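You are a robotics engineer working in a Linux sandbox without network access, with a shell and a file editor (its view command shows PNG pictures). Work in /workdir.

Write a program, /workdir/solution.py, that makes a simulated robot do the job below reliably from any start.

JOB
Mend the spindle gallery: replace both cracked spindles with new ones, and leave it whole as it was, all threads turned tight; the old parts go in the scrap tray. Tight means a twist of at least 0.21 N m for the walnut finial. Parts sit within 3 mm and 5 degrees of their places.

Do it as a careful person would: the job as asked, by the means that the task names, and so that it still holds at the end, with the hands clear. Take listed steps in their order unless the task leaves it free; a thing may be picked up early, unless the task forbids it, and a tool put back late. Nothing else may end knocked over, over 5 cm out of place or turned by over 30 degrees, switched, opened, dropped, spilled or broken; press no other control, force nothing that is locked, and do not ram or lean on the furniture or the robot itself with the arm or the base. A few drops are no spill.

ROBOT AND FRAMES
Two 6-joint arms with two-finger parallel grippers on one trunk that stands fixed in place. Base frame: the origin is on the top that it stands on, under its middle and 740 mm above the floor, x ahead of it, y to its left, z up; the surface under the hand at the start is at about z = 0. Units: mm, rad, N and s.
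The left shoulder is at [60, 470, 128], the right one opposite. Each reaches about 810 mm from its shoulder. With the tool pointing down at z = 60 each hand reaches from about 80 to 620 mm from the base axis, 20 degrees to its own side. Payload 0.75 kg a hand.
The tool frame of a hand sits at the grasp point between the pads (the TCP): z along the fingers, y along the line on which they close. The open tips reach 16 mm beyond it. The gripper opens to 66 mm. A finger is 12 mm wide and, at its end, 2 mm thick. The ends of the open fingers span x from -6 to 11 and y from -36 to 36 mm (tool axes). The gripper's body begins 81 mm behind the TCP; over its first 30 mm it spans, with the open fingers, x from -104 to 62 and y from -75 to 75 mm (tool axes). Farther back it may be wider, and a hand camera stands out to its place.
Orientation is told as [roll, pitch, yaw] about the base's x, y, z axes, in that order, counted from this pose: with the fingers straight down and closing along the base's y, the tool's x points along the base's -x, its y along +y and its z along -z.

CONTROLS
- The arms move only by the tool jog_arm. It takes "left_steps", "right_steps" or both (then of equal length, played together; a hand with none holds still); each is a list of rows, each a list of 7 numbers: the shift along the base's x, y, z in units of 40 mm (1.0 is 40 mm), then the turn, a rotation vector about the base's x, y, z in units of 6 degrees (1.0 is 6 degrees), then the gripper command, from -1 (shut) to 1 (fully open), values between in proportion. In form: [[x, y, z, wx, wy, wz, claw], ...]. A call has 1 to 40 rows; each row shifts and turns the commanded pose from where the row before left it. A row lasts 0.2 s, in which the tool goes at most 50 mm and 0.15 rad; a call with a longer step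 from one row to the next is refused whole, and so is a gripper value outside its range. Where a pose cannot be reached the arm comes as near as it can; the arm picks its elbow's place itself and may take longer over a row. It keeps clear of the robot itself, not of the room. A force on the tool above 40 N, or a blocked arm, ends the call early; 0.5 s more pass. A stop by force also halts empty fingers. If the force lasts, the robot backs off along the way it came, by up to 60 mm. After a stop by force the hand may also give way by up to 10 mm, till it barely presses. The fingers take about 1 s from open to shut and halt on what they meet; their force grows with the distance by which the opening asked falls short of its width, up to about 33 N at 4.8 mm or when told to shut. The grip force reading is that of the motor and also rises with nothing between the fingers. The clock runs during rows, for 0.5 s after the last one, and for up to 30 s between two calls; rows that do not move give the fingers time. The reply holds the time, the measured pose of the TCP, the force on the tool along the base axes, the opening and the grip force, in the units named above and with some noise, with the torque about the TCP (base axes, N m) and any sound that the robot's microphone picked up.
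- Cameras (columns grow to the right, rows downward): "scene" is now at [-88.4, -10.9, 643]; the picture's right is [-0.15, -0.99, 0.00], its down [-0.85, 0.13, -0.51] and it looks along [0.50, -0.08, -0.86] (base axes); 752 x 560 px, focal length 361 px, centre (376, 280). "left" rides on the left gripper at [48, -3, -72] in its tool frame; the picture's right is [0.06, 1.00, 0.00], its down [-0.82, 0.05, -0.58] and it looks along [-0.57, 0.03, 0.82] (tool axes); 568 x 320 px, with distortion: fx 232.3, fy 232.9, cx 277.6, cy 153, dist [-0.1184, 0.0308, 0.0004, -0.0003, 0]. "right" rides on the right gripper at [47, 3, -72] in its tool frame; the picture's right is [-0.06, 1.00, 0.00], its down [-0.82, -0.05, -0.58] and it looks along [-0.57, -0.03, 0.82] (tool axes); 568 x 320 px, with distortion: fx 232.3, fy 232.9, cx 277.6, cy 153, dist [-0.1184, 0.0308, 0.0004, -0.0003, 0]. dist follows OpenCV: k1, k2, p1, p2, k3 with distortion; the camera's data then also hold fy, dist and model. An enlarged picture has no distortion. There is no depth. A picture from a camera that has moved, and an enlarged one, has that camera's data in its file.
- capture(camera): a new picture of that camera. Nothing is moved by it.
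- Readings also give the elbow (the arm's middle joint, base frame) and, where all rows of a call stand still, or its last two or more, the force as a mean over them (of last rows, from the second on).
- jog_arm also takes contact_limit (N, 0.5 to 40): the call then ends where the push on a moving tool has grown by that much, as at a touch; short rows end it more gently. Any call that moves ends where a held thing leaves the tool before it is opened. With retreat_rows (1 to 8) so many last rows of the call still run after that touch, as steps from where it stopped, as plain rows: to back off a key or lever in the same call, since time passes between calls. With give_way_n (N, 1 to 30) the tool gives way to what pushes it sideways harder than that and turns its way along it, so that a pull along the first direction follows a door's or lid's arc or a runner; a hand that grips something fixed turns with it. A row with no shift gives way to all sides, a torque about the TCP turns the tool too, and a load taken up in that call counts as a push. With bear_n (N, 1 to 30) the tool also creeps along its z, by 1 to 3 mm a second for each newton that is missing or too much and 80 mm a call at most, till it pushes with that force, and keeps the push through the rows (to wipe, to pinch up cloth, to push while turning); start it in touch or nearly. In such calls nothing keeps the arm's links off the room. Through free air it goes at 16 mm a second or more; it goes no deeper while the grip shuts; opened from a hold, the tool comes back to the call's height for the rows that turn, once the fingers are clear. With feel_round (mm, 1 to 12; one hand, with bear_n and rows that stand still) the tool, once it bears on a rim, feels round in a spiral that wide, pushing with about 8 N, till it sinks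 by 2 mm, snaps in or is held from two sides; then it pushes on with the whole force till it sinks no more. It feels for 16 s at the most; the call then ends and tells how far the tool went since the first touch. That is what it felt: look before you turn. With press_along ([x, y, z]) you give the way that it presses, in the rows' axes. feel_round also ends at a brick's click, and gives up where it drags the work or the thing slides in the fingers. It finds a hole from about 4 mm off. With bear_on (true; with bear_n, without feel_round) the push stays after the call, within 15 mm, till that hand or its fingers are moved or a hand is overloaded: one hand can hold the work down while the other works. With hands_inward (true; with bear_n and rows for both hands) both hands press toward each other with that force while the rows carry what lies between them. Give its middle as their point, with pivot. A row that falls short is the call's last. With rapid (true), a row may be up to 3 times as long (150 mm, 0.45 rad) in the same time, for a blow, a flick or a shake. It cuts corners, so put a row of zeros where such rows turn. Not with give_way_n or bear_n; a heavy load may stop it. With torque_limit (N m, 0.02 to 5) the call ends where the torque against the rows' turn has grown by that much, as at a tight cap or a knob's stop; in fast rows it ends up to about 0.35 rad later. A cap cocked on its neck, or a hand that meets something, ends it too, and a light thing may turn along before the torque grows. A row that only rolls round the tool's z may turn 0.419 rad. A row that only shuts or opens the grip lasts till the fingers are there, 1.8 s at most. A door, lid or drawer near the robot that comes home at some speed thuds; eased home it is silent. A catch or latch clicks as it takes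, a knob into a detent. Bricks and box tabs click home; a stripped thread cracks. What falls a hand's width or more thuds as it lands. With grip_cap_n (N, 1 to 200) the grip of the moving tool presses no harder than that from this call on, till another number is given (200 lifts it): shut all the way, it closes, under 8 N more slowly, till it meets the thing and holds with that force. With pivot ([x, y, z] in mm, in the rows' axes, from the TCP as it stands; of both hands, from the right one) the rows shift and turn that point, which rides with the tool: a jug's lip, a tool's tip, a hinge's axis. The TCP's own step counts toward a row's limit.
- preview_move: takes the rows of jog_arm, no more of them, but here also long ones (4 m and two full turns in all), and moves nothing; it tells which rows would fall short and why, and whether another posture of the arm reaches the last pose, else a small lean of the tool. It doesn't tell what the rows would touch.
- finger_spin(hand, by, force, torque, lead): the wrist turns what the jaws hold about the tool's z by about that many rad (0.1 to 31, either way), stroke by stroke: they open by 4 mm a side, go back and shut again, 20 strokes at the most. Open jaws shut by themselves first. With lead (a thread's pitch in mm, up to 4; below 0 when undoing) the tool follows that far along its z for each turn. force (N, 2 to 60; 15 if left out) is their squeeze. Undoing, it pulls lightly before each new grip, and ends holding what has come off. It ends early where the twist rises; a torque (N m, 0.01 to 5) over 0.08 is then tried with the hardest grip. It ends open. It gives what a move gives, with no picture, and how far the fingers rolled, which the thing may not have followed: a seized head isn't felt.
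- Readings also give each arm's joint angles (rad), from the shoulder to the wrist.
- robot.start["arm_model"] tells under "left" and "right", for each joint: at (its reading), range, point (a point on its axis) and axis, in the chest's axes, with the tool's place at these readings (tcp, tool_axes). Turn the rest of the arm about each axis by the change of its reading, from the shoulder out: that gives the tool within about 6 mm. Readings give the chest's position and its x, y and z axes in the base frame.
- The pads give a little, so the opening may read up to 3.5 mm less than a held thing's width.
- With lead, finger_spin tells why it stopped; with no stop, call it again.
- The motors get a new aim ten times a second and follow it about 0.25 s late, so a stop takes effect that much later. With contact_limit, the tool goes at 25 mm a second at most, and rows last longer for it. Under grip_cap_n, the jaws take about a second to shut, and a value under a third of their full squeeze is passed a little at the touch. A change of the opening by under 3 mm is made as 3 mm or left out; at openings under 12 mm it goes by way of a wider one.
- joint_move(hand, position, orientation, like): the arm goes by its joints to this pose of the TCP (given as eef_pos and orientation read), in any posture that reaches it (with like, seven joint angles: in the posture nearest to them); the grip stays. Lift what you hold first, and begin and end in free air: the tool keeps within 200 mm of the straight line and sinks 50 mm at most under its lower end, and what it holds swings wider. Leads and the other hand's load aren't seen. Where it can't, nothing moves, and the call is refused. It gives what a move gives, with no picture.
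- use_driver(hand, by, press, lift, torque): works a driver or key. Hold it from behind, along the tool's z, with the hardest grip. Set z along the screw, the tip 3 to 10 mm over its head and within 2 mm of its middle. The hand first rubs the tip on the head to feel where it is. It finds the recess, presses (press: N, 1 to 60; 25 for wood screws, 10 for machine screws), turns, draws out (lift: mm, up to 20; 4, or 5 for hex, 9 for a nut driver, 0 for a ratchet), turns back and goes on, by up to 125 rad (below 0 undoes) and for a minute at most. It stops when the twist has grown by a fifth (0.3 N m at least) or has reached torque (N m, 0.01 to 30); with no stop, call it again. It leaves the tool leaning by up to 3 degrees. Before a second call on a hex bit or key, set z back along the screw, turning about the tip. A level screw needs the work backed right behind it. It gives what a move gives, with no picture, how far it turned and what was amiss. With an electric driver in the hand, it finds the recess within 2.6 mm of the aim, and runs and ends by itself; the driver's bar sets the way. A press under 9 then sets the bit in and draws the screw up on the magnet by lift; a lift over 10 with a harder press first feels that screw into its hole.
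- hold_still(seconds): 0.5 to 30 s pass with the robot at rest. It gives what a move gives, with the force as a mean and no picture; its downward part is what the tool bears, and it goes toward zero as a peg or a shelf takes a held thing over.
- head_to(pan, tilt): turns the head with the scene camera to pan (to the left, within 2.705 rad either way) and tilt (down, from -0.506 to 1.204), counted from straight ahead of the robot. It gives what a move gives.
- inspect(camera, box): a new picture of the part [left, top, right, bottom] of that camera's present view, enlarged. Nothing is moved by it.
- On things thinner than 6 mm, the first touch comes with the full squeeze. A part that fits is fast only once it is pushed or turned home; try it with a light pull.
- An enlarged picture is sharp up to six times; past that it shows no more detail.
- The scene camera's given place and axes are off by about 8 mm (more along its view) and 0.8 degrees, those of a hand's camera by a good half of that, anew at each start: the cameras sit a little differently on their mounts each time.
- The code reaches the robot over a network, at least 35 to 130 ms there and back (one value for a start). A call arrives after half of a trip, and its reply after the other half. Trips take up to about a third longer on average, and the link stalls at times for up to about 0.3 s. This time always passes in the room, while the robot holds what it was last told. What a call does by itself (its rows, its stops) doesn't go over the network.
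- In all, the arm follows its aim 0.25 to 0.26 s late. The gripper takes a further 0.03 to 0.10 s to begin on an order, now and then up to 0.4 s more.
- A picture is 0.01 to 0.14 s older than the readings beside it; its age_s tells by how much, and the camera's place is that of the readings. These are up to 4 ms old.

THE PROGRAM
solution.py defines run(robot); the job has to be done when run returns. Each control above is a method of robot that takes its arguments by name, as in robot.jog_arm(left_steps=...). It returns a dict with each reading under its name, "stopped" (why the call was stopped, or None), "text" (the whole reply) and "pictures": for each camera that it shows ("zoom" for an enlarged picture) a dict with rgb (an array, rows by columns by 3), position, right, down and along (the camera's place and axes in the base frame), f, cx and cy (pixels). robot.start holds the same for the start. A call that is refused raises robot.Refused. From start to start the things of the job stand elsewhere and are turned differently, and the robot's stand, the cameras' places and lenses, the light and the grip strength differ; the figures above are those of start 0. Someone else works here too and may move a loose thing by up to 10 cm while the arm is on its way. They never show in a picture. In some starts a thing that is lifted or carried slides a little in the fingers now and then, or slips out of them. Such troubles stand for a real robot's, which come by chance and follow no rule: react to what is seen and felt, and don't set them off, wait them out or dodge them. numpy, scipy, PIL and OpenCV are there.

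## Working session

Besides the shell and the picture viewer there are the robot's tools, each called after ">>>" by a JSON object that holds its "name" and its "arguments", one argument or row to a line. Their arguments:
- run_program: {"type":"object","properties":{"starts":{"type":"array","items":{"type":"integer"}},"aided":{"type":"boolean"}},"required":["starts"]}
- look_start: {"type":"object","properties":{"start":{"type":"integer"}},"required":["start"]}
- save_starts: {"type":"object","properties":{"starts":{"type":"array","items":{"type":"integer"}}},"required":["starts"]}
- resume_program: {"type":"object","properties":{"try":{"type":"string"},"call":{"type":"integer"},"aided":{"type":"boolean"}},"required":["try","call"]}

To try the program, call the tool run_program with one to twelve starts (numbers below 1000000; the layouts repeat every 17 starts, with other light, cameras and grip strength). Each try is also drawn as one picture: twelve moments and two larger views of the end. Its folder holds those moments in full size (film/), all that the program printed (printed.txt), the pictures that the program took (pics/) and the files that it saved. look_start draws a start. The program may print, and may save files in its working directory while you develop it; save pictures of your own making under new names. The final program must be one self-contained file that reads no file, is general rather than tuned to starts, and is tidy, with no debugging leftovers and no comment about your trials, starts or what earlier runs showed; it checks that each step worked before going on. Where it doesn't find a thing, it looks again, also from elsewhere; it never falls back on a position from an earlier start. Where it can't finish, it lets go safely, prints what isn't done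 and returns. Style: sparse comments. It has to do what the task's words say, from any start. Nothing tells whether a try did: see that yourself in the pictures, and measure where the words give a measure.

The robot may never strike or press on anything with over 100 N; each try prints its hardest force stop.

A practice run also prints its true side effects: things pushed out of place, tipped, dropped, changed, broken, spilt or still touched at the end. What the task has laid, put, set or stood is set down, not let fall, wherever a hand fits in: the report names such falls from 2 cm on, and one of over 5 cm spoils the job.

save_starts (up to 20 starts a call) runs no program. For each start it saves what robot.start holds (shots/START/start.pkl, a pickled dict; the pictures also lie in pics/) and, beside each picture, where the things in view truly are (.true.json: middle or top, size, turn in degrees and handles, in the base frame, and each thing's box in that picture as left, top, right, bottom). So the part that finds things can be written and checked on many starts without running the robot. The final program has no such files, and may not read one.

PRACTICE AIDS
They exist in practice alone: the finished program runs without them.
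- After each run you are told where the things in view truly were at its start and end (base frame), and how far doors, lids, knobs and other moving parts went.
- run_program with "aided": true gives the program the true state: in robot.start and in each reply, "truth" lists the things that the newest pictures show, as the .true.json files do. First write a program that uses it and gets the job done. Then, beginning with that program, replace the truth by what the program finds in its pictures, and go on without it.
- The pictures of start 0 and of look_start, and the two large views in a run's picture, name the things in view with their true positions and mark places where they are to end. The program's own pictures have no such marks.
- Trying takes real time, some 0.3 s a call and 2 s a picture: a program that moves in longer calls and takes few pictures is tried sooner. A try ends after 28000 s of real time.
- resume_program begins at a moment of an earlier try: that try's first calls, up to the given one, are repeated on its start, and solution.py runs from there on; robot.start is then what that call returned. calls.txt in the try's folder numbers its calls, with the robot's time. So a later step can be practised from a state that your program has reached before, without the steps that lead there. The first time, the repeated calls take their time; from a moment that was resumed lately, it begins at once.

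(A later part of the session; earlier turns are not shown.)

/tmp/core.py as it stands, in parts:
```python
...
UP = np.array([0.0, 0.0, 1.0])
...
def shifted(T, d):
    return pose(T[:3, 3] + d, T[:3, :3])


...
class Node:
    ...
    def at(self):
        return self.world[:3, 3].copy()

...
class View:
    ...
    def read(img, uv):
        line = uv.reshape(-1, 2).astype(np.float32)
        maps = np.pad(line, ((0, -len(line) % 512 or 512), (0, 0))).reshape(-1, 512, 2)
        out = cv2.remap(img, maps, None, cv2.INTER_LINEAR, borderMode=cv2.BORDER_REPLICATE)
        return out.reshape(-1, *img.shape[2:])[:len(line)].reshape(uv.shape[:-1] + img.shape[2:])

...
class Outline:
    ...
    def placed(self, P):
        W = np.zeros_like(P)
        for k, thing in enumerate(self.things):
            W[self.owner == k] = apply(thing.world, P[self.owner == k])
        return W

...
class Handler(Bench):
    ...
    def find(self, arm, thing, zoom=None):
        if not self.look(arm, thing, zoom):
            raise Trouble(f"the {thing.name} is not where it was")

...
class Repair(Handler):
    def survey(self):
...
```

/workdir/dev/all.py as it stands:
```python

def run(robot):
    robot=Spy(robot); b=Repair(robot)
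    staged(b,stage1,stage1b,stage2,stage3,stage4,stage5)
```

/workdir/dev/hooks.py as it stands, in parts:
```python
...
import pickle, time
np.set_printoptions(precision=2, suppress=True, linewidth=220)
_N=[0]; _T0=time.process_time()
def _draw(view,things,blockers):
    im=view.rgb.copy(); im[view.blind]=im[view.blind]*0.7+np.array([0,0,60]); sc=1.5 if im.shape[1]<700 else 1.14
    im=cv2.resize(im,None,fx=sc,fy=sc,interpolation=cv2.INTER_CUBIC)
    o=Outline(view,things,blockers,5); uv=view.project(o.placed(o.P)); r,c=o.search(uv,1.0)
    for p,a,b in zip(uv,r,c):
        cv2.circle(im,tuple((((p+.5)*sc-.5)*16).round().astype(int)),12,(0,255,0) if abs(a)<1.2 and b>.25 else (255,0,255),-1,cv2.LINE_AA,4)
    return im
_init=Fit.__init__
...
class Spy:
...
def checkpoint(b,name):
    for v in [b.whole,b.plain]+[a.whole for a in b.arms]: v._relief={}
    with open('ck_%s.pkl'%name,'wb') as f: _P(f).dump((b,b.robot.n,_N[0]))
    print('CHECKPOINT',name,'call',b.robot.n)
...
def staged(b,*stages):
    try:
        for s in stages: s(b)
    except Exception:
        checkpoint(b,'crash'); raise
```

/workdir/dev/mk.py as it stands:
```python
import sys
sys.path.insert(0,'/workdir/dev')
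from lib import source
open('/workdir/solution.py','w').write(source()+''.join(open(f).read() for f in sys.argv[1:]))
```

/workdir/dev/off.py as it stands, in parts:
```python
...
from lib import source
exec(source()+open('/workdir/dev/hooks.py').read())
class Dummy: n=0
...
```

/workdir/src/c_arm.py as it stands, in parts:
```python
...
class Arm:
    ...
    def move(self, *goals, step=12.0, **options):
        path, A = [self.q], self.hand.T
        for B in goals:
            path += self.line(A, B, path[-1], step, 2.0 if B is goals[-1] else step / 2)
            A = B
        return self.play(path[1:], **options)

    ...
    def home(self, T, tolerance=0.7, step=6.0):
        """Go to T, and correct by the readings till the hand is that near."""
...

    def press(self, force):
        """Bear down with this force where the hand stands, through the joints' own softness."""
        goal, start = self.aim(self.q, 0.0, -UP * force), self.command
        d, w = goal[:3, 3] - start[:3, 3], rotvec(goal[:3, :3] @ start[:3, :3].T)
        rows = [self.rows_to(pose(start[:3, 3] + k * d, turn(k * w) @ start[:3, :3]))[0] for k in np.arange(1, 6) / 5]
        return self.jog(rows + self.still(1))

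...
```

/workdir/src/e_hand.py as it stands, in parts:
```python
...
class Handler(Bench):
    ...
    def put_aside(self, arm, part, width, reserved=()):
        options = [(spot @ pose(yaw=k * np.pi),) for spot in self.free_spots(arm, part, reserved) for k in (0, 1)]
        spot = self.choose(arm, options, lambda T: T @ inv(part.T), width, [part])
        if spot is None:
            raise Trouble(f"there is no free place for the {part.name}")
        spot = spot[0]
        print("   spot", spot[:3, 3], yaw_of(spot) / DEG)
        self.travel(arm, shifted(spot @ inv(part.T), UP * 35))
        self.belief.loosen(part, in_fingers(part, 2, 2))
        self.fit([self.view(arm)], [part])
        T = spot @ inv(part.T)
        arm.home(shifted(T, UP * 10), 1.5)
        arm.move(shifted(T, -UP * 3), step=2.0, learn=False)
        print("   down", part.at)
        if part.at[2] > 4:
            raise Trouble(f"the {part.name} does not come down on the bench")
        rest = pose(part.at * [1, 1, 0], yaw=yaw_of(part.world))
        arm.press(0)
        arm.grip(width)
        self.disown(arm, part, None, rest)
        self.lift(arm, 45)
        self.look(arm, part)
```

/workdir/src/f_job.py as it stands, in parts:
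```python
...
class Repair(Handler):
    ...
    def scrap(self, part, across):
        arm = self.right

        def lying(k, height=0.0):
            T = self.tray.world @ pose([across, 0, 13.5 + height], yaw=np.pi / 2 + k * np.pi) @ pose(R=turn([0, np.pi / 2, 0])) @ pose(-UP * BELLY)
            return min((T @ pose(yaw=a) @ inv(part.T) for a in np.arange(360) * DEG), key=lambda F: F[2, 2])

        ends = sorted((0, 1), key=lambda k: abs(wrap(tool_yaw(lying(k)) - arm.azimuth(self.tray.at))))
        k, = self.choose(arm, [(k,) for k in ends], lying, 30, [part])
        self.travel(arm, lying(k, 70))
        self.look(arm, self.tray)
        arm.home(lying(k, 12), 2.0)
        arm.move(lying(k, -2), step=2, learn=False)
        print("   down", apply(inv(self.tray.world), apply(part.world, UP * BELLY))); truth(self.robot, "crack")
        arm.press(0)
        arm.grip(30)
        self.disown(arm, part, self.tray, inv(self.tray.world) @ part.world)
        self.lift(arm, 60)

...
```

>>> {"name": "run_program", "arguments": {
  "starts": [0],
  "aided": true
}}

```text
start 0: the program crashed; ended at 265 s after 110 calls; force stops 0; side effects: gallery top is still touched; picture: runs/037_start0/film.png
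truly, at the start (base frame, mm): oak rail base middle [258.0, -34.0, 77.0], turned -51.0 degrees; oak spindle middle [178.0, 64.0, 78.0], turned -51.0 degrees; oak spindle middle [205.0, 232.0, 70.0], turned -90.0 degrees; oak spindle middle [231.0, -1.0, 78.0], turned -51.0 degrees; oak spindle middle [205.0, 182.0, 70.0], turned -90.0 degrees; oak spindle middle [311.0, -99.0, 78.0], turned -51.0 degrees; oak spindle middle [337.0, -131.0, 78.0], turned -51.0 degrees; oak handrail middle [258.0, -34.0, 135.0], turned -51.0 degrees; walnut finial middle [258.0, -34.0, 161.0], turned -51.0 degrees; cracked spindle middle [205.0, 31.0, 78.0], turned -51.0 degrees; cracked spindle middle [284.0, -66.0, 78.0], turned -51.0 degrees; scrap tray top [319.0, -339.0, 4.0], turned -102.0 degrees; spindle holder middle [274.0, 207.0, 11.0], turned -90.0 degrees; leaflet middle [571.0, 58.0, 133.0], turned -106.0 degrees; scrap tray middle [319.0, -339.0, 15.0], turned -102.0 degrees
truly, at the end (base frame, mm): oak rail base middle [253.0, -40.0, 77.0], turned -49.0 degrees; oak spindle middle [170.0, 55.0, 78.0], turned -49.0 degrees; oak spindle middle [205.0, 232.0, 70.0], turned -90.0 degrees; oak spindle middle [225.0, -9.0, 78.0], turned -49.0 degrees; oak spindle middle [205.0, 182.0, 70.0], turned -90.0 degrees; oak spindle middle [308.0, -104.0, 78.0], turned -49.0 degrees; oak spindle middle [335.0, -136.0, 78.0], turned -49.0 degrees; oak handrail middle [514.0, -354.0, 9.0], turned -80.0 degrees; walnut finial middle [151.0, -230.0, 17.0], turned 147.0 degrees; cracked spindle middle [198.0, 23.0, 78.0], turned -49.0 degrees; cracked spindle middle [280.0, -72.0, 78.0], turned -49.0 degrees; scrap tray top [319.0, -339.0, 4.0], turned -102.0 degrees; scrap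 tray middle [319.0, -339.0, 15.0], turned -102.0 degrees; walnut brace middle [333.0, 575.0, 18.0], turned -90.0 degrees; walnut brace middle [295.0, 575.0, 18.0], turned -90.0 degrees; walnut brace middle [371.0, 575.0, 18.0], turned -90.0 degrees
154 [-0.28 -0.09 -0.06] -2.697133994288389
  fit 22 ['right'] finial 90/0.92 gallery 43/0.74 handrai 117/0.92 spindle 15/0.62 z 1.4
   miss [-0.14 -0.02 -0.84] [-0.14 -0.02 -0.84]
 #74 jog_arm {'torque_limit': 0.2} [248.8 -34.3 172.6] F[-1.3  0.1  5.7] M[-0.06 -0.17 -0.01] w31.5 g33 t165 | None | []
stroke height 5.45 [253.72 -40.1   -0.  ] -49.17009265125572 [-0.06 -0.17 -0.01] -2.700097995096077
  fit 23 ['right'] finial 89/0.91 gallery 50/0.83 handrai 111/0.92 spindle 18/0.78 z 1.2
   miss [-0.84 -1.18 -2.02] [-0.13 -0.38 -0.69]
  fit 24 ['right'] finial 88/0.90 gallery 49/0.84 handrai 117/0.91 spindle 18/0.78 z 0.5
   miss [-0.15 -0.27 -0.54] [-0.15 -0.27 -0.54]
 #83 jog_arm {'torque_limit': 0.2} [248.2 -35.7 174. ] F[-3.3 -6.4  0.2] M[ 0.35 -0.11  0.02] w31.8 g33 t182 | None | []
stroke height 6.52 [252.99 -41.26  -0.  ] -49.06130701636225 [ 0.35 -0.11  0.02] -2.6980055161605665
  fit 25 ['right'] finial 39/0.71 gallery 106/0.80 handrai 274/0.93 spindle 162/0.80 z 1.1
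  fit 26 ['right'] finial 51/0.93 gallery 99/0.77 handrai 283/0.93 spindle 142/0.79 z 1.2
   pull 7.4554591194866475 14.156847168762823 7.622533784951429 [252.67 -41.34   0.29]
CHECKPOINT 0 call 87
   spot [ 150. -230.    0.] 90.0
  fit 27 ['right'] finial 55/0.98 z 0.2
   down [ 150.51 -228.71   -0.26]
  fit 28 ['right'] finial 65/1.00 z 0.7
  fit 29 ['right'] gallery 37/0.86 handrai 131/0.95 spindle 0/0.00 z 0.7
  fit 30 ['right'] gallery 29/1.00 handrai 220/0.95 spindle 0/0.00 z 0.4
   miss [0.72 1.67 0.03] [ 0.52 -0.31  1.16]
   spot [ 510. -360.    0.] -80.00000000000001
  fit 31 ['right'] handrai 213/1.00 z 0.2
   down [ 511.4  -359.64    6.72]
CHECKPOINT crash call 110
Traceback (most recent call last):
  File "solution.py", line 1672, in run
    staged(b,stage1,stage1b,stage2,stage3,stage4,stage5)
    ~~~~~~^^^^^^^^^^^^^^^^^^^^^^^^^^^^^^^^^^^^^^^^^^^^^^
  File "solution.py", line 1636, in staged
    for s in stages: s(b)
                     ~^^^
  File "solution.py", line 1647, in stage1b
    b.take_rail(a); b.put_aside(a,b.rail,55); b.park(a)
                    ~~~~~~~~~~~^^^^^^^^^^^^^
  File "solution.py", line 1227, in put_aside
    raise Trouble(f"the {part.name} does not come down on the bench")
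<run_path>.Trouble: the handrail does not come down on the bench
```

```bash
cd /workdir && python3 - <<'E'
s=open('/workdir/src/c_arm.py').read()
s=s.replace('''    def press(self, force):''','''    def touch_down(self, depth):
        """Sink in short steps till something bears the hand. Tells whether that was within this depth."""
        start = self.hand.T
        while start[2, 3] - self.hand.at[2] < depth:
            z = self.hand.at[2]
            if self.move(shifted(start, UP * (z - start[2, 3] - 5)), step=2.0, learn=False) or z - self.hand.at[2] < 1.0:
                return True
        return False

    def press(self, force):''')
open('/workdir/src/c_arm.py','w').write(s)
s=open('/workdir/src/e_hand.py').read()
s=s.replace('''        arm.home(shifted(T, UP * 10), 1.5)
        arm.move(shifted(T, -UP * 3), step=2.0, learn=False)
        print("   down", part.at)
        if part.at[2] > 4:
''','''        arm.home(shifted(T, UP * 18), 1.5)
        touched = arm.touch_down(35)
        print("   down", part.at)
        if not touched or part.at[2] > 14:
''')
open('/workdir/src/e_hand.py','w').write(s)
s=open('/workdir/src/f_job.py').read()
s=s.replace('''        arm.move(lying(k, -2), step=2, learn=False)
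''','''        arm.touch_down(25)
''')
open('/workdir/src/f_job.py','w').write(s)
E
python3 dev/mk.py dev/hooks.py dev/stages.py dev/all.py
```

```text
(no output)
```

>>> {"name": "run_program", "arguments": {
  "starts": [0,1,2,3],
  "aided": true
}}

```text
start 0: the program crashed; ended at 259 s after 112 calls; force stops 0; side effects: gallery top is still touched; picture: runs/038_start0/film.png
truly, at the start (base frame, mm): oak rail base middle [258.0, -34.0, 77.0], turned -51.0 degrees; oak spindle middle [178.0, 64.0, 78.0], turned -51.0 degrees; oak spindle middle [205.0, 232.0, 70.0], turned -90.0 degrees; oak spindle middle [231.0, -1.0, 78.0], turned -51.0 degrees; oak spindle middle [205.0, 182.0, 70.0], turned -90.0 degrees; oak spindle middle [311.0, -99.0, 78.0], turned -51.0 degrees; oak spindle middle [337.0, -131.0, 78.0], turned -51.0 degrees; oak handrail middle [258.0, -34.0, 135.0], turned -51.0 degrees; walnut finial middle [258.0, -34.0, 161.0], turned -51.0 degrees; cracked spindle middle [205.0, 31.0, 78.0], turned -51.0 degrees; cracked spindle middle [284.0, -66.0, 78.0], turned -51.0 degrees; scrap tray top [319.0, -339.0, 4.0], turned -102.0 degrees; spindle holder middle [274.0, 207.0, 11.0], turned -90.0 degrees; leaflet middle [571.0, 58.0, 133.0], turned -106.0 degrees; scrap tray middle [319.0, -339.0, 15.0], turned -102.0 degrees
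truly, at the end (base frame, mm): oak rail base middle [253.0, -40.0, 77.0], turned -49.0 degrees; oak spindle middle [170.0, 54.0, 78.0], turned -49.0 degrees; oak spindle middle [205.0, 232.0, 70.0], turned -90.0 degrees; oak spindle middle [225.0, -9.0, 78.0], turned -49.0 degrees; oak spindle middle [205.0, 182.0, 70.0], turned -90.0 degrees; oak spindle middle [309.0, -104.0, 78.0], turned -49.0 degrees; oak spindle middle [336.0, -135.0, 78.0], turned -49.0 degrees; oak handrail middle [253.0, -42.0, 179.0], turned -49.0 degrees; walnut finial middle [151.0, -248.0, 17.0], turned 147.0 degrees; cracked spindle middle [198.0, 23.0, 78.0], turned -49.0 degrees; cracked spindle middle [281.0, -72.0, 78.0], turned -49.0 degrees; scrap tray top [319.0, -339.0, 4.0], turned -102.0 degrees; spindle holder middle [274.0, 207.0, 11.0], turned -90.0 degrees; walnut brace middle [333.0, 575.0, 18.0], turned -90.0 degrees; walnut brace middle [295.0, 575.0, 18.0], turned -90.0 degrees; walnut brace middle [371.0, 575.0, 18.0], turned -90.0 degrees
handrai 119/0.92 spindle 20/0.71 z 0.9
   miss [ 0.1  -0.17 -0.31] [ 0.19 -0.55  0.64]
 #64 jog_arm {'torque_limit': 0.2} [249.5 -33.3 172.7] F[-0.5 -0.9  8. ] M[-0.04  0.15 -0.09] w31.5 g33 t146 | None | []
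stroke height 4.37 [254.51 -39.02   0.  ] -49.19124115762453 [-0.04  0.15 -0.09] -2.686680588926535
  fit 21 ['right'] finial 95/0.98 gallery 45/0.78 handrai 112/0.90 spindle 13/0.68 z 1.0
   miss [-0.97  0.19  0.38] [ 0.62  0.08 -0.64]
 #73 jog_arm {'torque_limit': 0.2} [249.6 -33.8 172.9] F[-2.6 -4.   3.8] M[ 0.15 -0.01 -0.07] w31.5 g33 t165 | None | []
stroke height 5.42 [253.88 -39.84   0.  ] -48.94828920860021 [ 0.15 -0.01 -0.07] -2.6921312791387404
  fit 22 ['right'] finial 96/0.98 gallery 55/0.92 handrai 115/0.91 spindle 18/0.64 z 0.9
   miss [-0.08  0.11 -0.63] [-0.08  0.11 -0.63]
 #80 jog_arm {'torque_limit': 0.2} [249.4 -34.9 173.5] F[-0.6 -0.3  5.9] M[-0.04 -0.13 -0.04] w31.8 g33 t180 | None | []
stroke height 6.48 [253.56 -40.69   0.  ] -48.651895932545784 [-0.04 -0.13 -0.04] -2.6957187854261546
  fit 23 ['right'] finial 41/0.72 gallery 114/0.83 handrai 275/0.93 spindle 170/0.82 z 1.3
  fit 24 ['right'] finial 57/1.00 gallery 103/0.79 handrai 284/0.93 spindle 151/0.82 z 1.4
   pull 7.76119809372733 16.453627830302395 9.108366918220185 [252.73 -41.34   0.  ]
CHECKPOINT 0 call 84
   spot [ 150. -250.    0.] 100.0
  fit 25 ['right'] finial 55/0.98 z 0.2
   down [ 151.39 -247.36   -5.32]
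  fit 26 ['right'] finial 74/1.00 z 0.8
  fit 27 ['right'] gallery 39/0.91 handrai 128/0.93 spindle 0/0.00 z 0.9
  fit 28 ['right'] gallery 28/1.00 handrai 227/0.98 spindle 0/0.00 z 0.2
   miss [ 0.44 -0.91 -0.42] [ 0.14 -0.72  0.38]
CHECKPOINT crash call 112
Traceback (most recent call last):
  File "solution.py", line 1681, in run
    staged(b,stage1,stage1b,stage2,stage3,stage4,stage5)
    ~~~~~~^^^^^^^^^^^^^^^^^^^^^^^^^^^^^^^^^^^^^^^^^^^^^^
  File "solution.py", line 1645, in staged
    for s in stages: s(b)
                     ~^^^
  File "solution.py", line 1656, in stage1b
    b.take_rail(a); b.put_aside(a,b.rail,55); b.park(a)
                    ~~~~~~~~~~~^^^^^^^^^^^^^
  File "solution.py", line 1225, in put_aside
    raise Trouble(f"there is no free place for the {part.name}")
<run_path>.Trouble: there is no free place for the handrail

start 1: the program crashed; ended at 293 s after 120 calls; force stops 0; side effects: none; picture: runs/038_start1/film.png
truly, at the start (base frame, mm): oak rail base middle [323.0, -38.0, 77.0], turned -128.0 degrees; oak spindle middle [401.0, 62.0, 78.0], turned -128.0 degrees; oak spindle middle [280.0, 292.0, 70.0], turned -99.0 degrees; oak spindle middle [349.0, -5.0, 78.0], turned -128.0 degrees; oak spindle middle [272.0, 243.0, 70.0], turned -99.0 degrees; oak spindle middle [271.0, -104.0, 78.0], turned -128.0 degrees; oak spindle middle [245.0, -137.0, 78.0], turned -128.0 degrees; oak handrail middle [323.0, -38.0, 135.0], turned -128.0 degrees; walnut finial middle [323.0, -38.0, 161.0], turned -128.0 degrees; cracked spindle middle [375.0, 29.0, 78.0], turned -128.0 degrees; cracked spindle middle [297.0, -71.0, 78.0], turned -128.0 degrees; scrap tray top [300.0, -309.0, 4.0], turned -120.0 degrees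; spindle holder middle [344.0, 256.0, 11.0], turned -99.0 degrees; scrap tray middle [300.0, -309.0, 15.0], turned -120.0 degrees; leaflet middle [621.0, -6.0, 133.0], turned -88.0 degrees
truly, at the end (base frame, mm): oak rail base middle [322.0, -40.0, 77.0], turned -128.0 degrees; oak spindle middle [399.0, 59.0, 78.0], turned -128.0 degrees; oak spindle middle [280.0, 292.0, 70.0], turned -99.0 degrees; oak spindle middle [348.0, -7.0, 78.0], turned -128.0 degrees; oak spindle middle [272.0, 243.0, 70.0], turned -99.0 degrees; oak spindle middle [270.0, -106.0, 78.0], turned -128.0 degrees; oak spindle middle [245.0, -139.0, 78.0], turned -128.0 degrees; oak handrail middle [197.0, -6.0, 9.0], turned -120.0 degrees; walnut finial middle [396.0, -175.0, 17.0], turned 17.0 degrees; cracked spindle middle [374.0, 26.0, 78.0], turned -128.0 degrees; cracked spindle middle [296.0, -73.0, 78.0], turned -128.0 degrees; scrap tray top [300.0, -309.0, 4.0], turned -120.0 degrees; scrap tray middle [300.0, -309.0, 15.0], turned -120.0 degrees; walnut brace middle [333.0, 575.0, 18.0], turned -90.0 degrees; walnut brace middle [295.0, 575.0, 18.0], turned -90.0 degrees; walnut brace middle [371.0, 575.0, 18.0], turned -90.0 degrees
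 #78 jog_arm {'torque_limit': 0.2} [322.5 -41.2 175.2] F[ -6.5 -10.4  -0.1] M[ 0.26 -0.09 -0.04] w31.2 g34 t172 | None | []
stroke height 6.40 [326.67 -42.12  -0.  ] -128.12508064328043 [ 0.26 -0.09 -0.04] -2.6956768749629347
  fit 20 ['right'] finial 42/0.82 gallery 18/1.00 handrai 99/0.97 spindle 0/0.00 z 0.6
  fit 21 ['right'] finial 47/0.92 gallery 19/1.00 handrai 95/0.97 spindle 0/0.00 z 0.9
   pull 7.305035119944819 12.53164966937777 6.098941034645009 [326.97 -42.14   0.42]
CHECKPOINT 0 call 82
   spot [ 400. -180.    0.] -40.000000000000014
  fit 22 ['right'] finial 51/1.00 z 0.3
   down [ 400.18 -179.19   -1.12]
  fit 23 ['right'] finial 62/1.00 z 0.3
  fit 24 ['right'] gallery 43/0.96 handrai 125/0.93 spindle 0/0.00 z 0.3
  fit 25 ['right'] gallery 29/0.97 handrai 216/0.97 spindle 0/0.00 z 0.5
   miss [ 0.34 -0.21 -0.38] [ 0.34 -0.21 -0.38]
   spot [200. -10.   0.] -120.00000000000001
  fit 26 ['right'] handrai 206/1.00 z 0.1
   down [201.44  -8.28   0.21]
  fit 27 ['right'] handrai 154/0.97 z 0.4
  fit 28 ['scenez'] gallery 378/0.86 spindle 965/0.97 z 0.6
   warmth [0.94 0.58 0.99 0.56 0.91 0.85]
[42.0, -84.0]
CHECKPOINT 1 call 119
grasp [-106.13   20.  ]
CHECKPOINT crash call 120
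Traceback (most recent call last):
  File "solution.py", line 1681, in run
    staged(b,stage1,stage1b,stage2,stage3,stage4,stage5)
    ~~~~~~^^^^^^^^^^^^^^^^^^^^^^^^^^^^^^^^^^^^^^^^^^^^^^
  File "solution.py", line 1645, in staged
    for s in stages: s(b)
                     ~^^^
  File "solution.py", line 1662, in stage2
    b.take_spindle(b.left,old,*g); b.hand_over(old); b.park(b.left); b.scrap(old,side); b.park(b.right)
    ~~~~~~~~~~~~~~^^^^^^^^^^^^^^^
  File "solution.py", line 1500, in take_spindle
    self.reach_for(arm, part, lambda: grasp_at(apply(part.world, UP * COLLAR_GRIP), yaw, lean), 36, 0.8, 35)
    ~~~~~~~~~~~~~~^^^^^^^^^^^^^^^^^^^^^^^^^^^^^^^^^^^^^^^^^^^^^^^^^^^^^^^^^^^^^^^^^^^^^^^^^^^^^^^^^^^^^^^^^^
  File "solution.py", line 1160, in reach_for
    self.travel(arm, self.above(arm, grasp(), 65))
    ~~~~~~~~~~~^^^^^^^^^^^^^^^^^^^^^^^^^^^^^^^^^^^
  File "solution.py", line 1048, in travel
    raise Trouble(f"the {arm.side} hand has no free way to {T[:3, 3].round()}")
<run_path>.Trouble: the left hand has no free way to [301. -78. 190.]

start 2: the program crashed; ended at 367 s after 205 calls; force stops 0; side effects: gallery finial is still touched; picture: runs/038_start2/film.png
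truly, at the start (base frame, mm): oak rail base middle [260.0, 6.0, 77.0], turned -104.0 degrees; oak spindle middle [291.0, 128.0, 78.0], turned -104.0 degrees; oak spindle middle [188.0, 293.0, 70.0], turned -64.0 degrees; oak spindle middle [270.0, 47.0, 78.0], turned -104.0 degrees; oak spindle middle [209.0, 248.0, 70.0], turned -64.0 degrees; oak spindle middle [240.0, -76.0, 78.0], turned -104.0 degrees; oak spindle middle [230.0, -117.0, 78.0], turned -104.0 degrees; oak handrail middle [260.0, 6.0, 135.0], turned -104.0 degrees; walnut finial middle [260.0, 6.0, 161.0], turned -104.0 degrees; cracked spindle middle [280.0, 87.0, 78.0], turned -104.0 degrees; cracked spindle middle [250.0, -35.0, 78.0], turned -104.0 degrees; scrap tray top [202.0, -301.0, 4.0], turned -97.0 degrees; leaflet middle [538.0, -33.0, 133.0], turned -81.0 degrees; spindle holder middle [261.0, 300.0, 11.0], turned -64.0 degrees; scrap tray middle [202.0, -301.0, 15.0], turned -97.0 degrees
truly, at the end (base frame, mm): oak rail base middle [257.0, 12.0, 77.0], turned -111.0 degrees; oak spindle middle [302.0, 130.0, 78.0], turned -111.0 degrees; oak spindle middle [188.0, 293.0, 70.0], turned -64.0 degrees; oak spindle middle [272.0, 52.0, 78.0], turned -111.0 degrees; oak spindle middle [209.0, 248.0, 70.0], turned -64.0 degrees; oak spindle middle [227.0, -66.0, 78.0], turned -111.0 degrees; oak spindle middle [212.0, -105.0, 78.0], turned -111.0 degrees; oak handrail middle [257.0, 12.0, 135.0], turned -111.0 degrees; walnut finial middle [257.0, 12.0, 161.0], turned -129.0 degrees; cracked spindle middle [287.0, 91.0, 78.0], turned -111.0 degrees; cracked spindle middle [242.0, -27.0, 78.0], turned -111.0 degrees; scrap tray top [202.0, -301.0, 4.0], turned -97.0 degrees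; leaflet middle [538.0, -33.0, 133.0], turned -81.0 degrees; spindle holder middle [261.0, 300.0, 11.0], turned -64.0 degrees; scrap tray middle [202.0, -301.0, 15.0], turned -97.0 degrees
 0.6] M[0.07 0.07 0.01] w51.9 g0 t337 | None | ['left hand out of reach, approached as far as the arm can: row 1 (row 1: joint 6 at its end (1 is at the shoulder); short by 1.0 mm and 0.297 rad)']
  fit 33 ['left '] finial 84/0.98 gallery 46/0.55 handrai 104/0.95 spindle 50/0.76 z 4.6
   miss [ 0.59 -0.6  -2.4 ] [ 0.02  0.2  -0.61]
  fit 34 ['left '] finial 82/0.98 gallery 73/0.70 handrai 117/0.88 spindle 119/0.80 z 0.8
   miss [-0.02 -0.12 -0.66] [-0.02 -0.12 -0.66]
 #195 jog_arm {'torque_limit': 0.2} [253.6  15.2 169.7] F[-1.1  2.5 -0.3] M[-0.21 -0.01 -0.26] w31.5 g33 t351 | stopped in row 3 (left hand): the torque grew by the amount asked; the commanded pose is now the measured one | ['stopped in row 3 (left hand): the torque grew by the amount asked; the commanded pose is now the measured one']
stroke height -0.06 [259.42  14.48  -0.  ] -109.46303820341248 [-0.21 -0.01 -0.26] -2.9593382488498845
 #198 jog_arm {} [253.4  14.7 169.6] F[-0.9  3.2 -1.4] M[-0.17 -0.04  0.03] w52.4 g0 t355 | None | ['left hand out of reach, approached as far as the arm can: row 1 (row 1: joint 6 at its end (1 is at the shoulder); short by 1.0 mm and 0.262 rad)']
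  fit 35 ['left '] finial 84/0.99 gallery 46/0.54 handrai 101/0.94 spindle 49/0.75 z 1.0
   miss [-0.32 -0.23 -0.82] [-0.42 -0.31 -0.78]
 #205 jog_arm {'torque_limit': 0.2} [253.3  15.3 168.8] F[ 4.4 -9.5  8.1] M[0.34 0.03 0.04] w31.5 g33 t367 | stopped in row 3 (left hand): the torque grew by the amount asked; the commanded pose is now the measured one | ['stopped in row 3 (left hand): the torque grew by the amount asked; the commanded pose is now the measured one']
stroke height -0.05 [259.32  14.66  -0.  ] -110.39510988338039 [0.34 0.03 0.04] -2.9777582945397647
CHECKPOINT crash call 205
Traceback (most recent call last):
  File "solution.py", line 1681, in run
    staged(b,stage1,stage1b,stage2,stage3,stage4,stage5)
    ~~~~~~^^^^^^^^^^^^^^^^^^^^^^^^^^^^^^^^^^^^^^^^^^^^^^
  File "solution.py", line 1645, in staged
    for s in stages: s(b)
                     ~^^^
  File "solution.py", line 1652, in stage1
    b.unscrew(a); checkpoint(b,'0')
    ~~~~~~~~~^^^
  File "solution.py", line 1369, in unscrew
    raise Trouble("the finial does not come off")
<run_path>.Trouble: the finial does not come off

start 3: the program crashed; ended at 369 s after 191 calls; force stops 0; side effects: gallery finial is still touched; picture: runs/038_start3/film.png
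truly, at the start (base frame, mm): oak rail base middle [284.0, 63.0, 77.0], turned -62.0 degrees; oak spindle middle [226.0, 174.0, 78.0], turned -62.0 degrees; oak spindle middle [134.0, 346.0, 70.0], turned -82.0 degrees; oak spindle middle [265.0, 100.0, 78.0], turned -62.0 degrees; oak spindle middle [140.0, 296.0, 70.0], turned -82.0 degrees; oak spindle middle [323.0, -12.0, 78.0], turned -62.0 degrees; oak spindle middle [343.0, -49.0, 78.0], turned -62.0 degrees; oak handrail middle [284.0, 63.0, 135.0], turned -62.0 degrees; walnut finial middle [284.0, 63.0, 161.0], turned -62.0 degrees; cracked spindle middle [245.0, 137.0, 78.0], turned -62.0 degrees; cracked spindle middle [304.0, 26.0, 78.0], turned -62.0 degrees; scrap tray top [228.0, -263.0, 4.0], turned -112.0 degrees; spindle holder middle [206.0, 330.0, 11.0], turned -82.0 degrees; scrap tray middle [228.0, -263.0, 15.0], turned -112.0 degrees; leaflet middle [525.0, -5.0, 133.0], turned -88.0 degrees
truly, at the end (base frame, mm): oak rail base middle [291.0, 69.0, 77.0], turned -64.0 degrees; oak spindle middle [237.0, 183.0, 78.0], turned -64.0 degrees; oak spindle middle [134.0, 346.0, 70.0], turned -82.0 degrees; oak spindle middle [273.0, 107.0, 78.0], turned -64.0 degrees; oak spindle middle [140.0, 296.0, 70.0], turned -82.0 degrees; oak spindle middle [328.0, -6.0, 78.0], turned -64.0 degrees; oak spindle middle [346.0, -44.0, 78.0], turned -64.0 degrees; oak handrail middle [291.0, 69.0, 135.0], turned -64.0 degrees; walnut finial middle [291.0, 69.0, 161.0], turned 43.0 degrees; cracked spindle middle [255.0, 145.0, 78.0], turned -64.0 degrees; cracked spindle middle [309.0, 31.0, 78.0], turned -64.0 degrees; scrap tray top [228.0, -263.0, 4.0], turned -112.0 degrees; leaflet middle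 [525.0, -5.0, 133.0], turned -88.0 degrees; spindle holder middle [206.0, 330.0, 11.0], turned -82.0 degrees; scrap tray middle [228.0, -263.0, 15.0], turned -112.0 degrees
15 | None | ['left hand out of reach, approached as far as the arm can: row 2 (row 2: joint 6 at its end (1 is at the shoulder); short by 1.0 mm and 0.262 rad)']
  fit 32 ['left '] finial 86/0.93 gallery 8/0.73 handrai 134/0.94 spindle 0/0.00 z 0.6
   miss [-0.52 -0.73 -0.01] [-0.43  0.61 -1.15]
 #169 jog_arm {'torque_limit': 0.2} [293.5  67.4 161.8] F[0.4 1.4 4.8] M[-0.04  0.06 -0.02] w32.0 g33 t328 | None | []
stroke height -0.22 [290.77  65.53   0.  ] -64.65890281818729 [-0.04  0.06 -0.02] -2.5589642214188806
 #172 jog_arm {} [291.9  67.3 162.5] F[-4.   6.6 -3.9] M[-0.22 -0.06 -0.03] w51.9 g0 t332 | None | ['left hand out of reach, approached as far as the arm can: row 2 (row 2: joint 6 at its end (1 is at the shoulder); short by 1.0 mm and 0.244 rad)']
  fit 33 ['left '] finial 87/0.96 gallery 11/1.00 handrai 128/0.90 spindle 0/0.00 z 0.4
   miss [-2.24 -0.09  0.08] [ 0.62  0.37 -0.04]
 #181 jog_arm {'torque_limit': 0.2} [294.4  67.6 162.4] F[-4.2  7.   0. ] M[-0.31 -0.04 -0.1 ] w31.6 g34 t350 | None | []
stroke height -0.24 [290.45  65.79   0.  ] -64.7745391692272 [-0.31 -0.04 -0.1 ] -2.5769118285461956
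 #184 jog_arm {} [294.4  67.2 162.7] F[-2.6  6.4 -5.1] M[-0.25 -0.04 -0.01] w51.7 g0 t354 | None | ['left hand out of reach, approached as far as the arm can: row 2 (row 2: joint 6 at its end (1 is at the shoulder); short by 1.0 mm and 0.279 rad)']
  fit 34 ['left '] finial 91/0.98 gallery 11/1.00 handrai 133/0.93 spindle 0/0.00 z 0.5
   miss [-0.12 -0.59  0.44] [-0.53 -0.48  0.52]
 #191 jog_arm {'torque_limit': 0.2} [294.   67.3 162.6] F[ 2.7 -3.4  9.1] M[ 0.14  0.21 -0.03] w31.5 g33 t369 | None | []
stroke height -0.25 [290.6   66.08   0.  ] -64.83350231909367 [ 0.14  0.21 -0.03] -2.567493783280523
CHECKPOINT crash call 191
Traceback (most recent call last):
  File "solution.py", line 1681, in run
    staged(b,stage1,stage1b,stage2,stage3,stage4,stage5)
    ~~~~~~^^^^^^^^^^^^^^^^^^^^^^^^^^^^^^^^^^^^^^^^^^^^^^
  File "solution.py", line 1645, in staged
    for s in stages: s(b)
                     ~^^^
  File "solution.py", line 1652, in stage1
    b.unscrew(a); checkpoint(b,'0')
    ~~~~~~~~~^^^
  File "solution.py", line 1369, in unscrew
    raise Trouble("the finial does not come off")
<run_path>.Trouble: the finial does not come off
```

```bash
cd /workdir && python3 - <<'E'
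s=open('/workdir/dev/hooks.py').read()
s=s.replace("np.set_printoptions(precision=2, suppress=True, linewidth=220)\n","""np.set_printoptions(precision=2, suppress=True, linewidth=220)
import builtins, os, traceback
QUIET=[os.getcwd().find('/workdir/dev')<0]
def say(*a): builtins.print(*a); print(*a) if QUIET[0] else None
def print(*a):
    if QUIET[0]:
        with open('log.txt','a') as f: builtins.print(*a,file=f)
    else: builtins.print(*a)
""")
s=s.replace("""    except Exception:
        checkpoint(b,'crash'); raise""","""    except Exception as e:
        checkpoint(b,'crash'); print(traceback.format_exc()); say('FAILED',s.__name__,repr(e))""")
open('/workdir/dev/hooks.py','w').write(s)
E
cat > dev/x8.py <<'E'

def run(robot):
    robot=Spy(robot); b=Repair(robot)
    def s0(b): b.survey(); checkpoint(b,'survey'); say([(t.name[:4],*t.at[:2].round().tolist()) for t in b.placed[1:]], [tuple(s.T[:2,3].tolist()) for s in b.spares])
    staged(b,s0)
E
python3 dev/mk.py dev/hooks.py dev/x8.py
```

```text
(no output)
```

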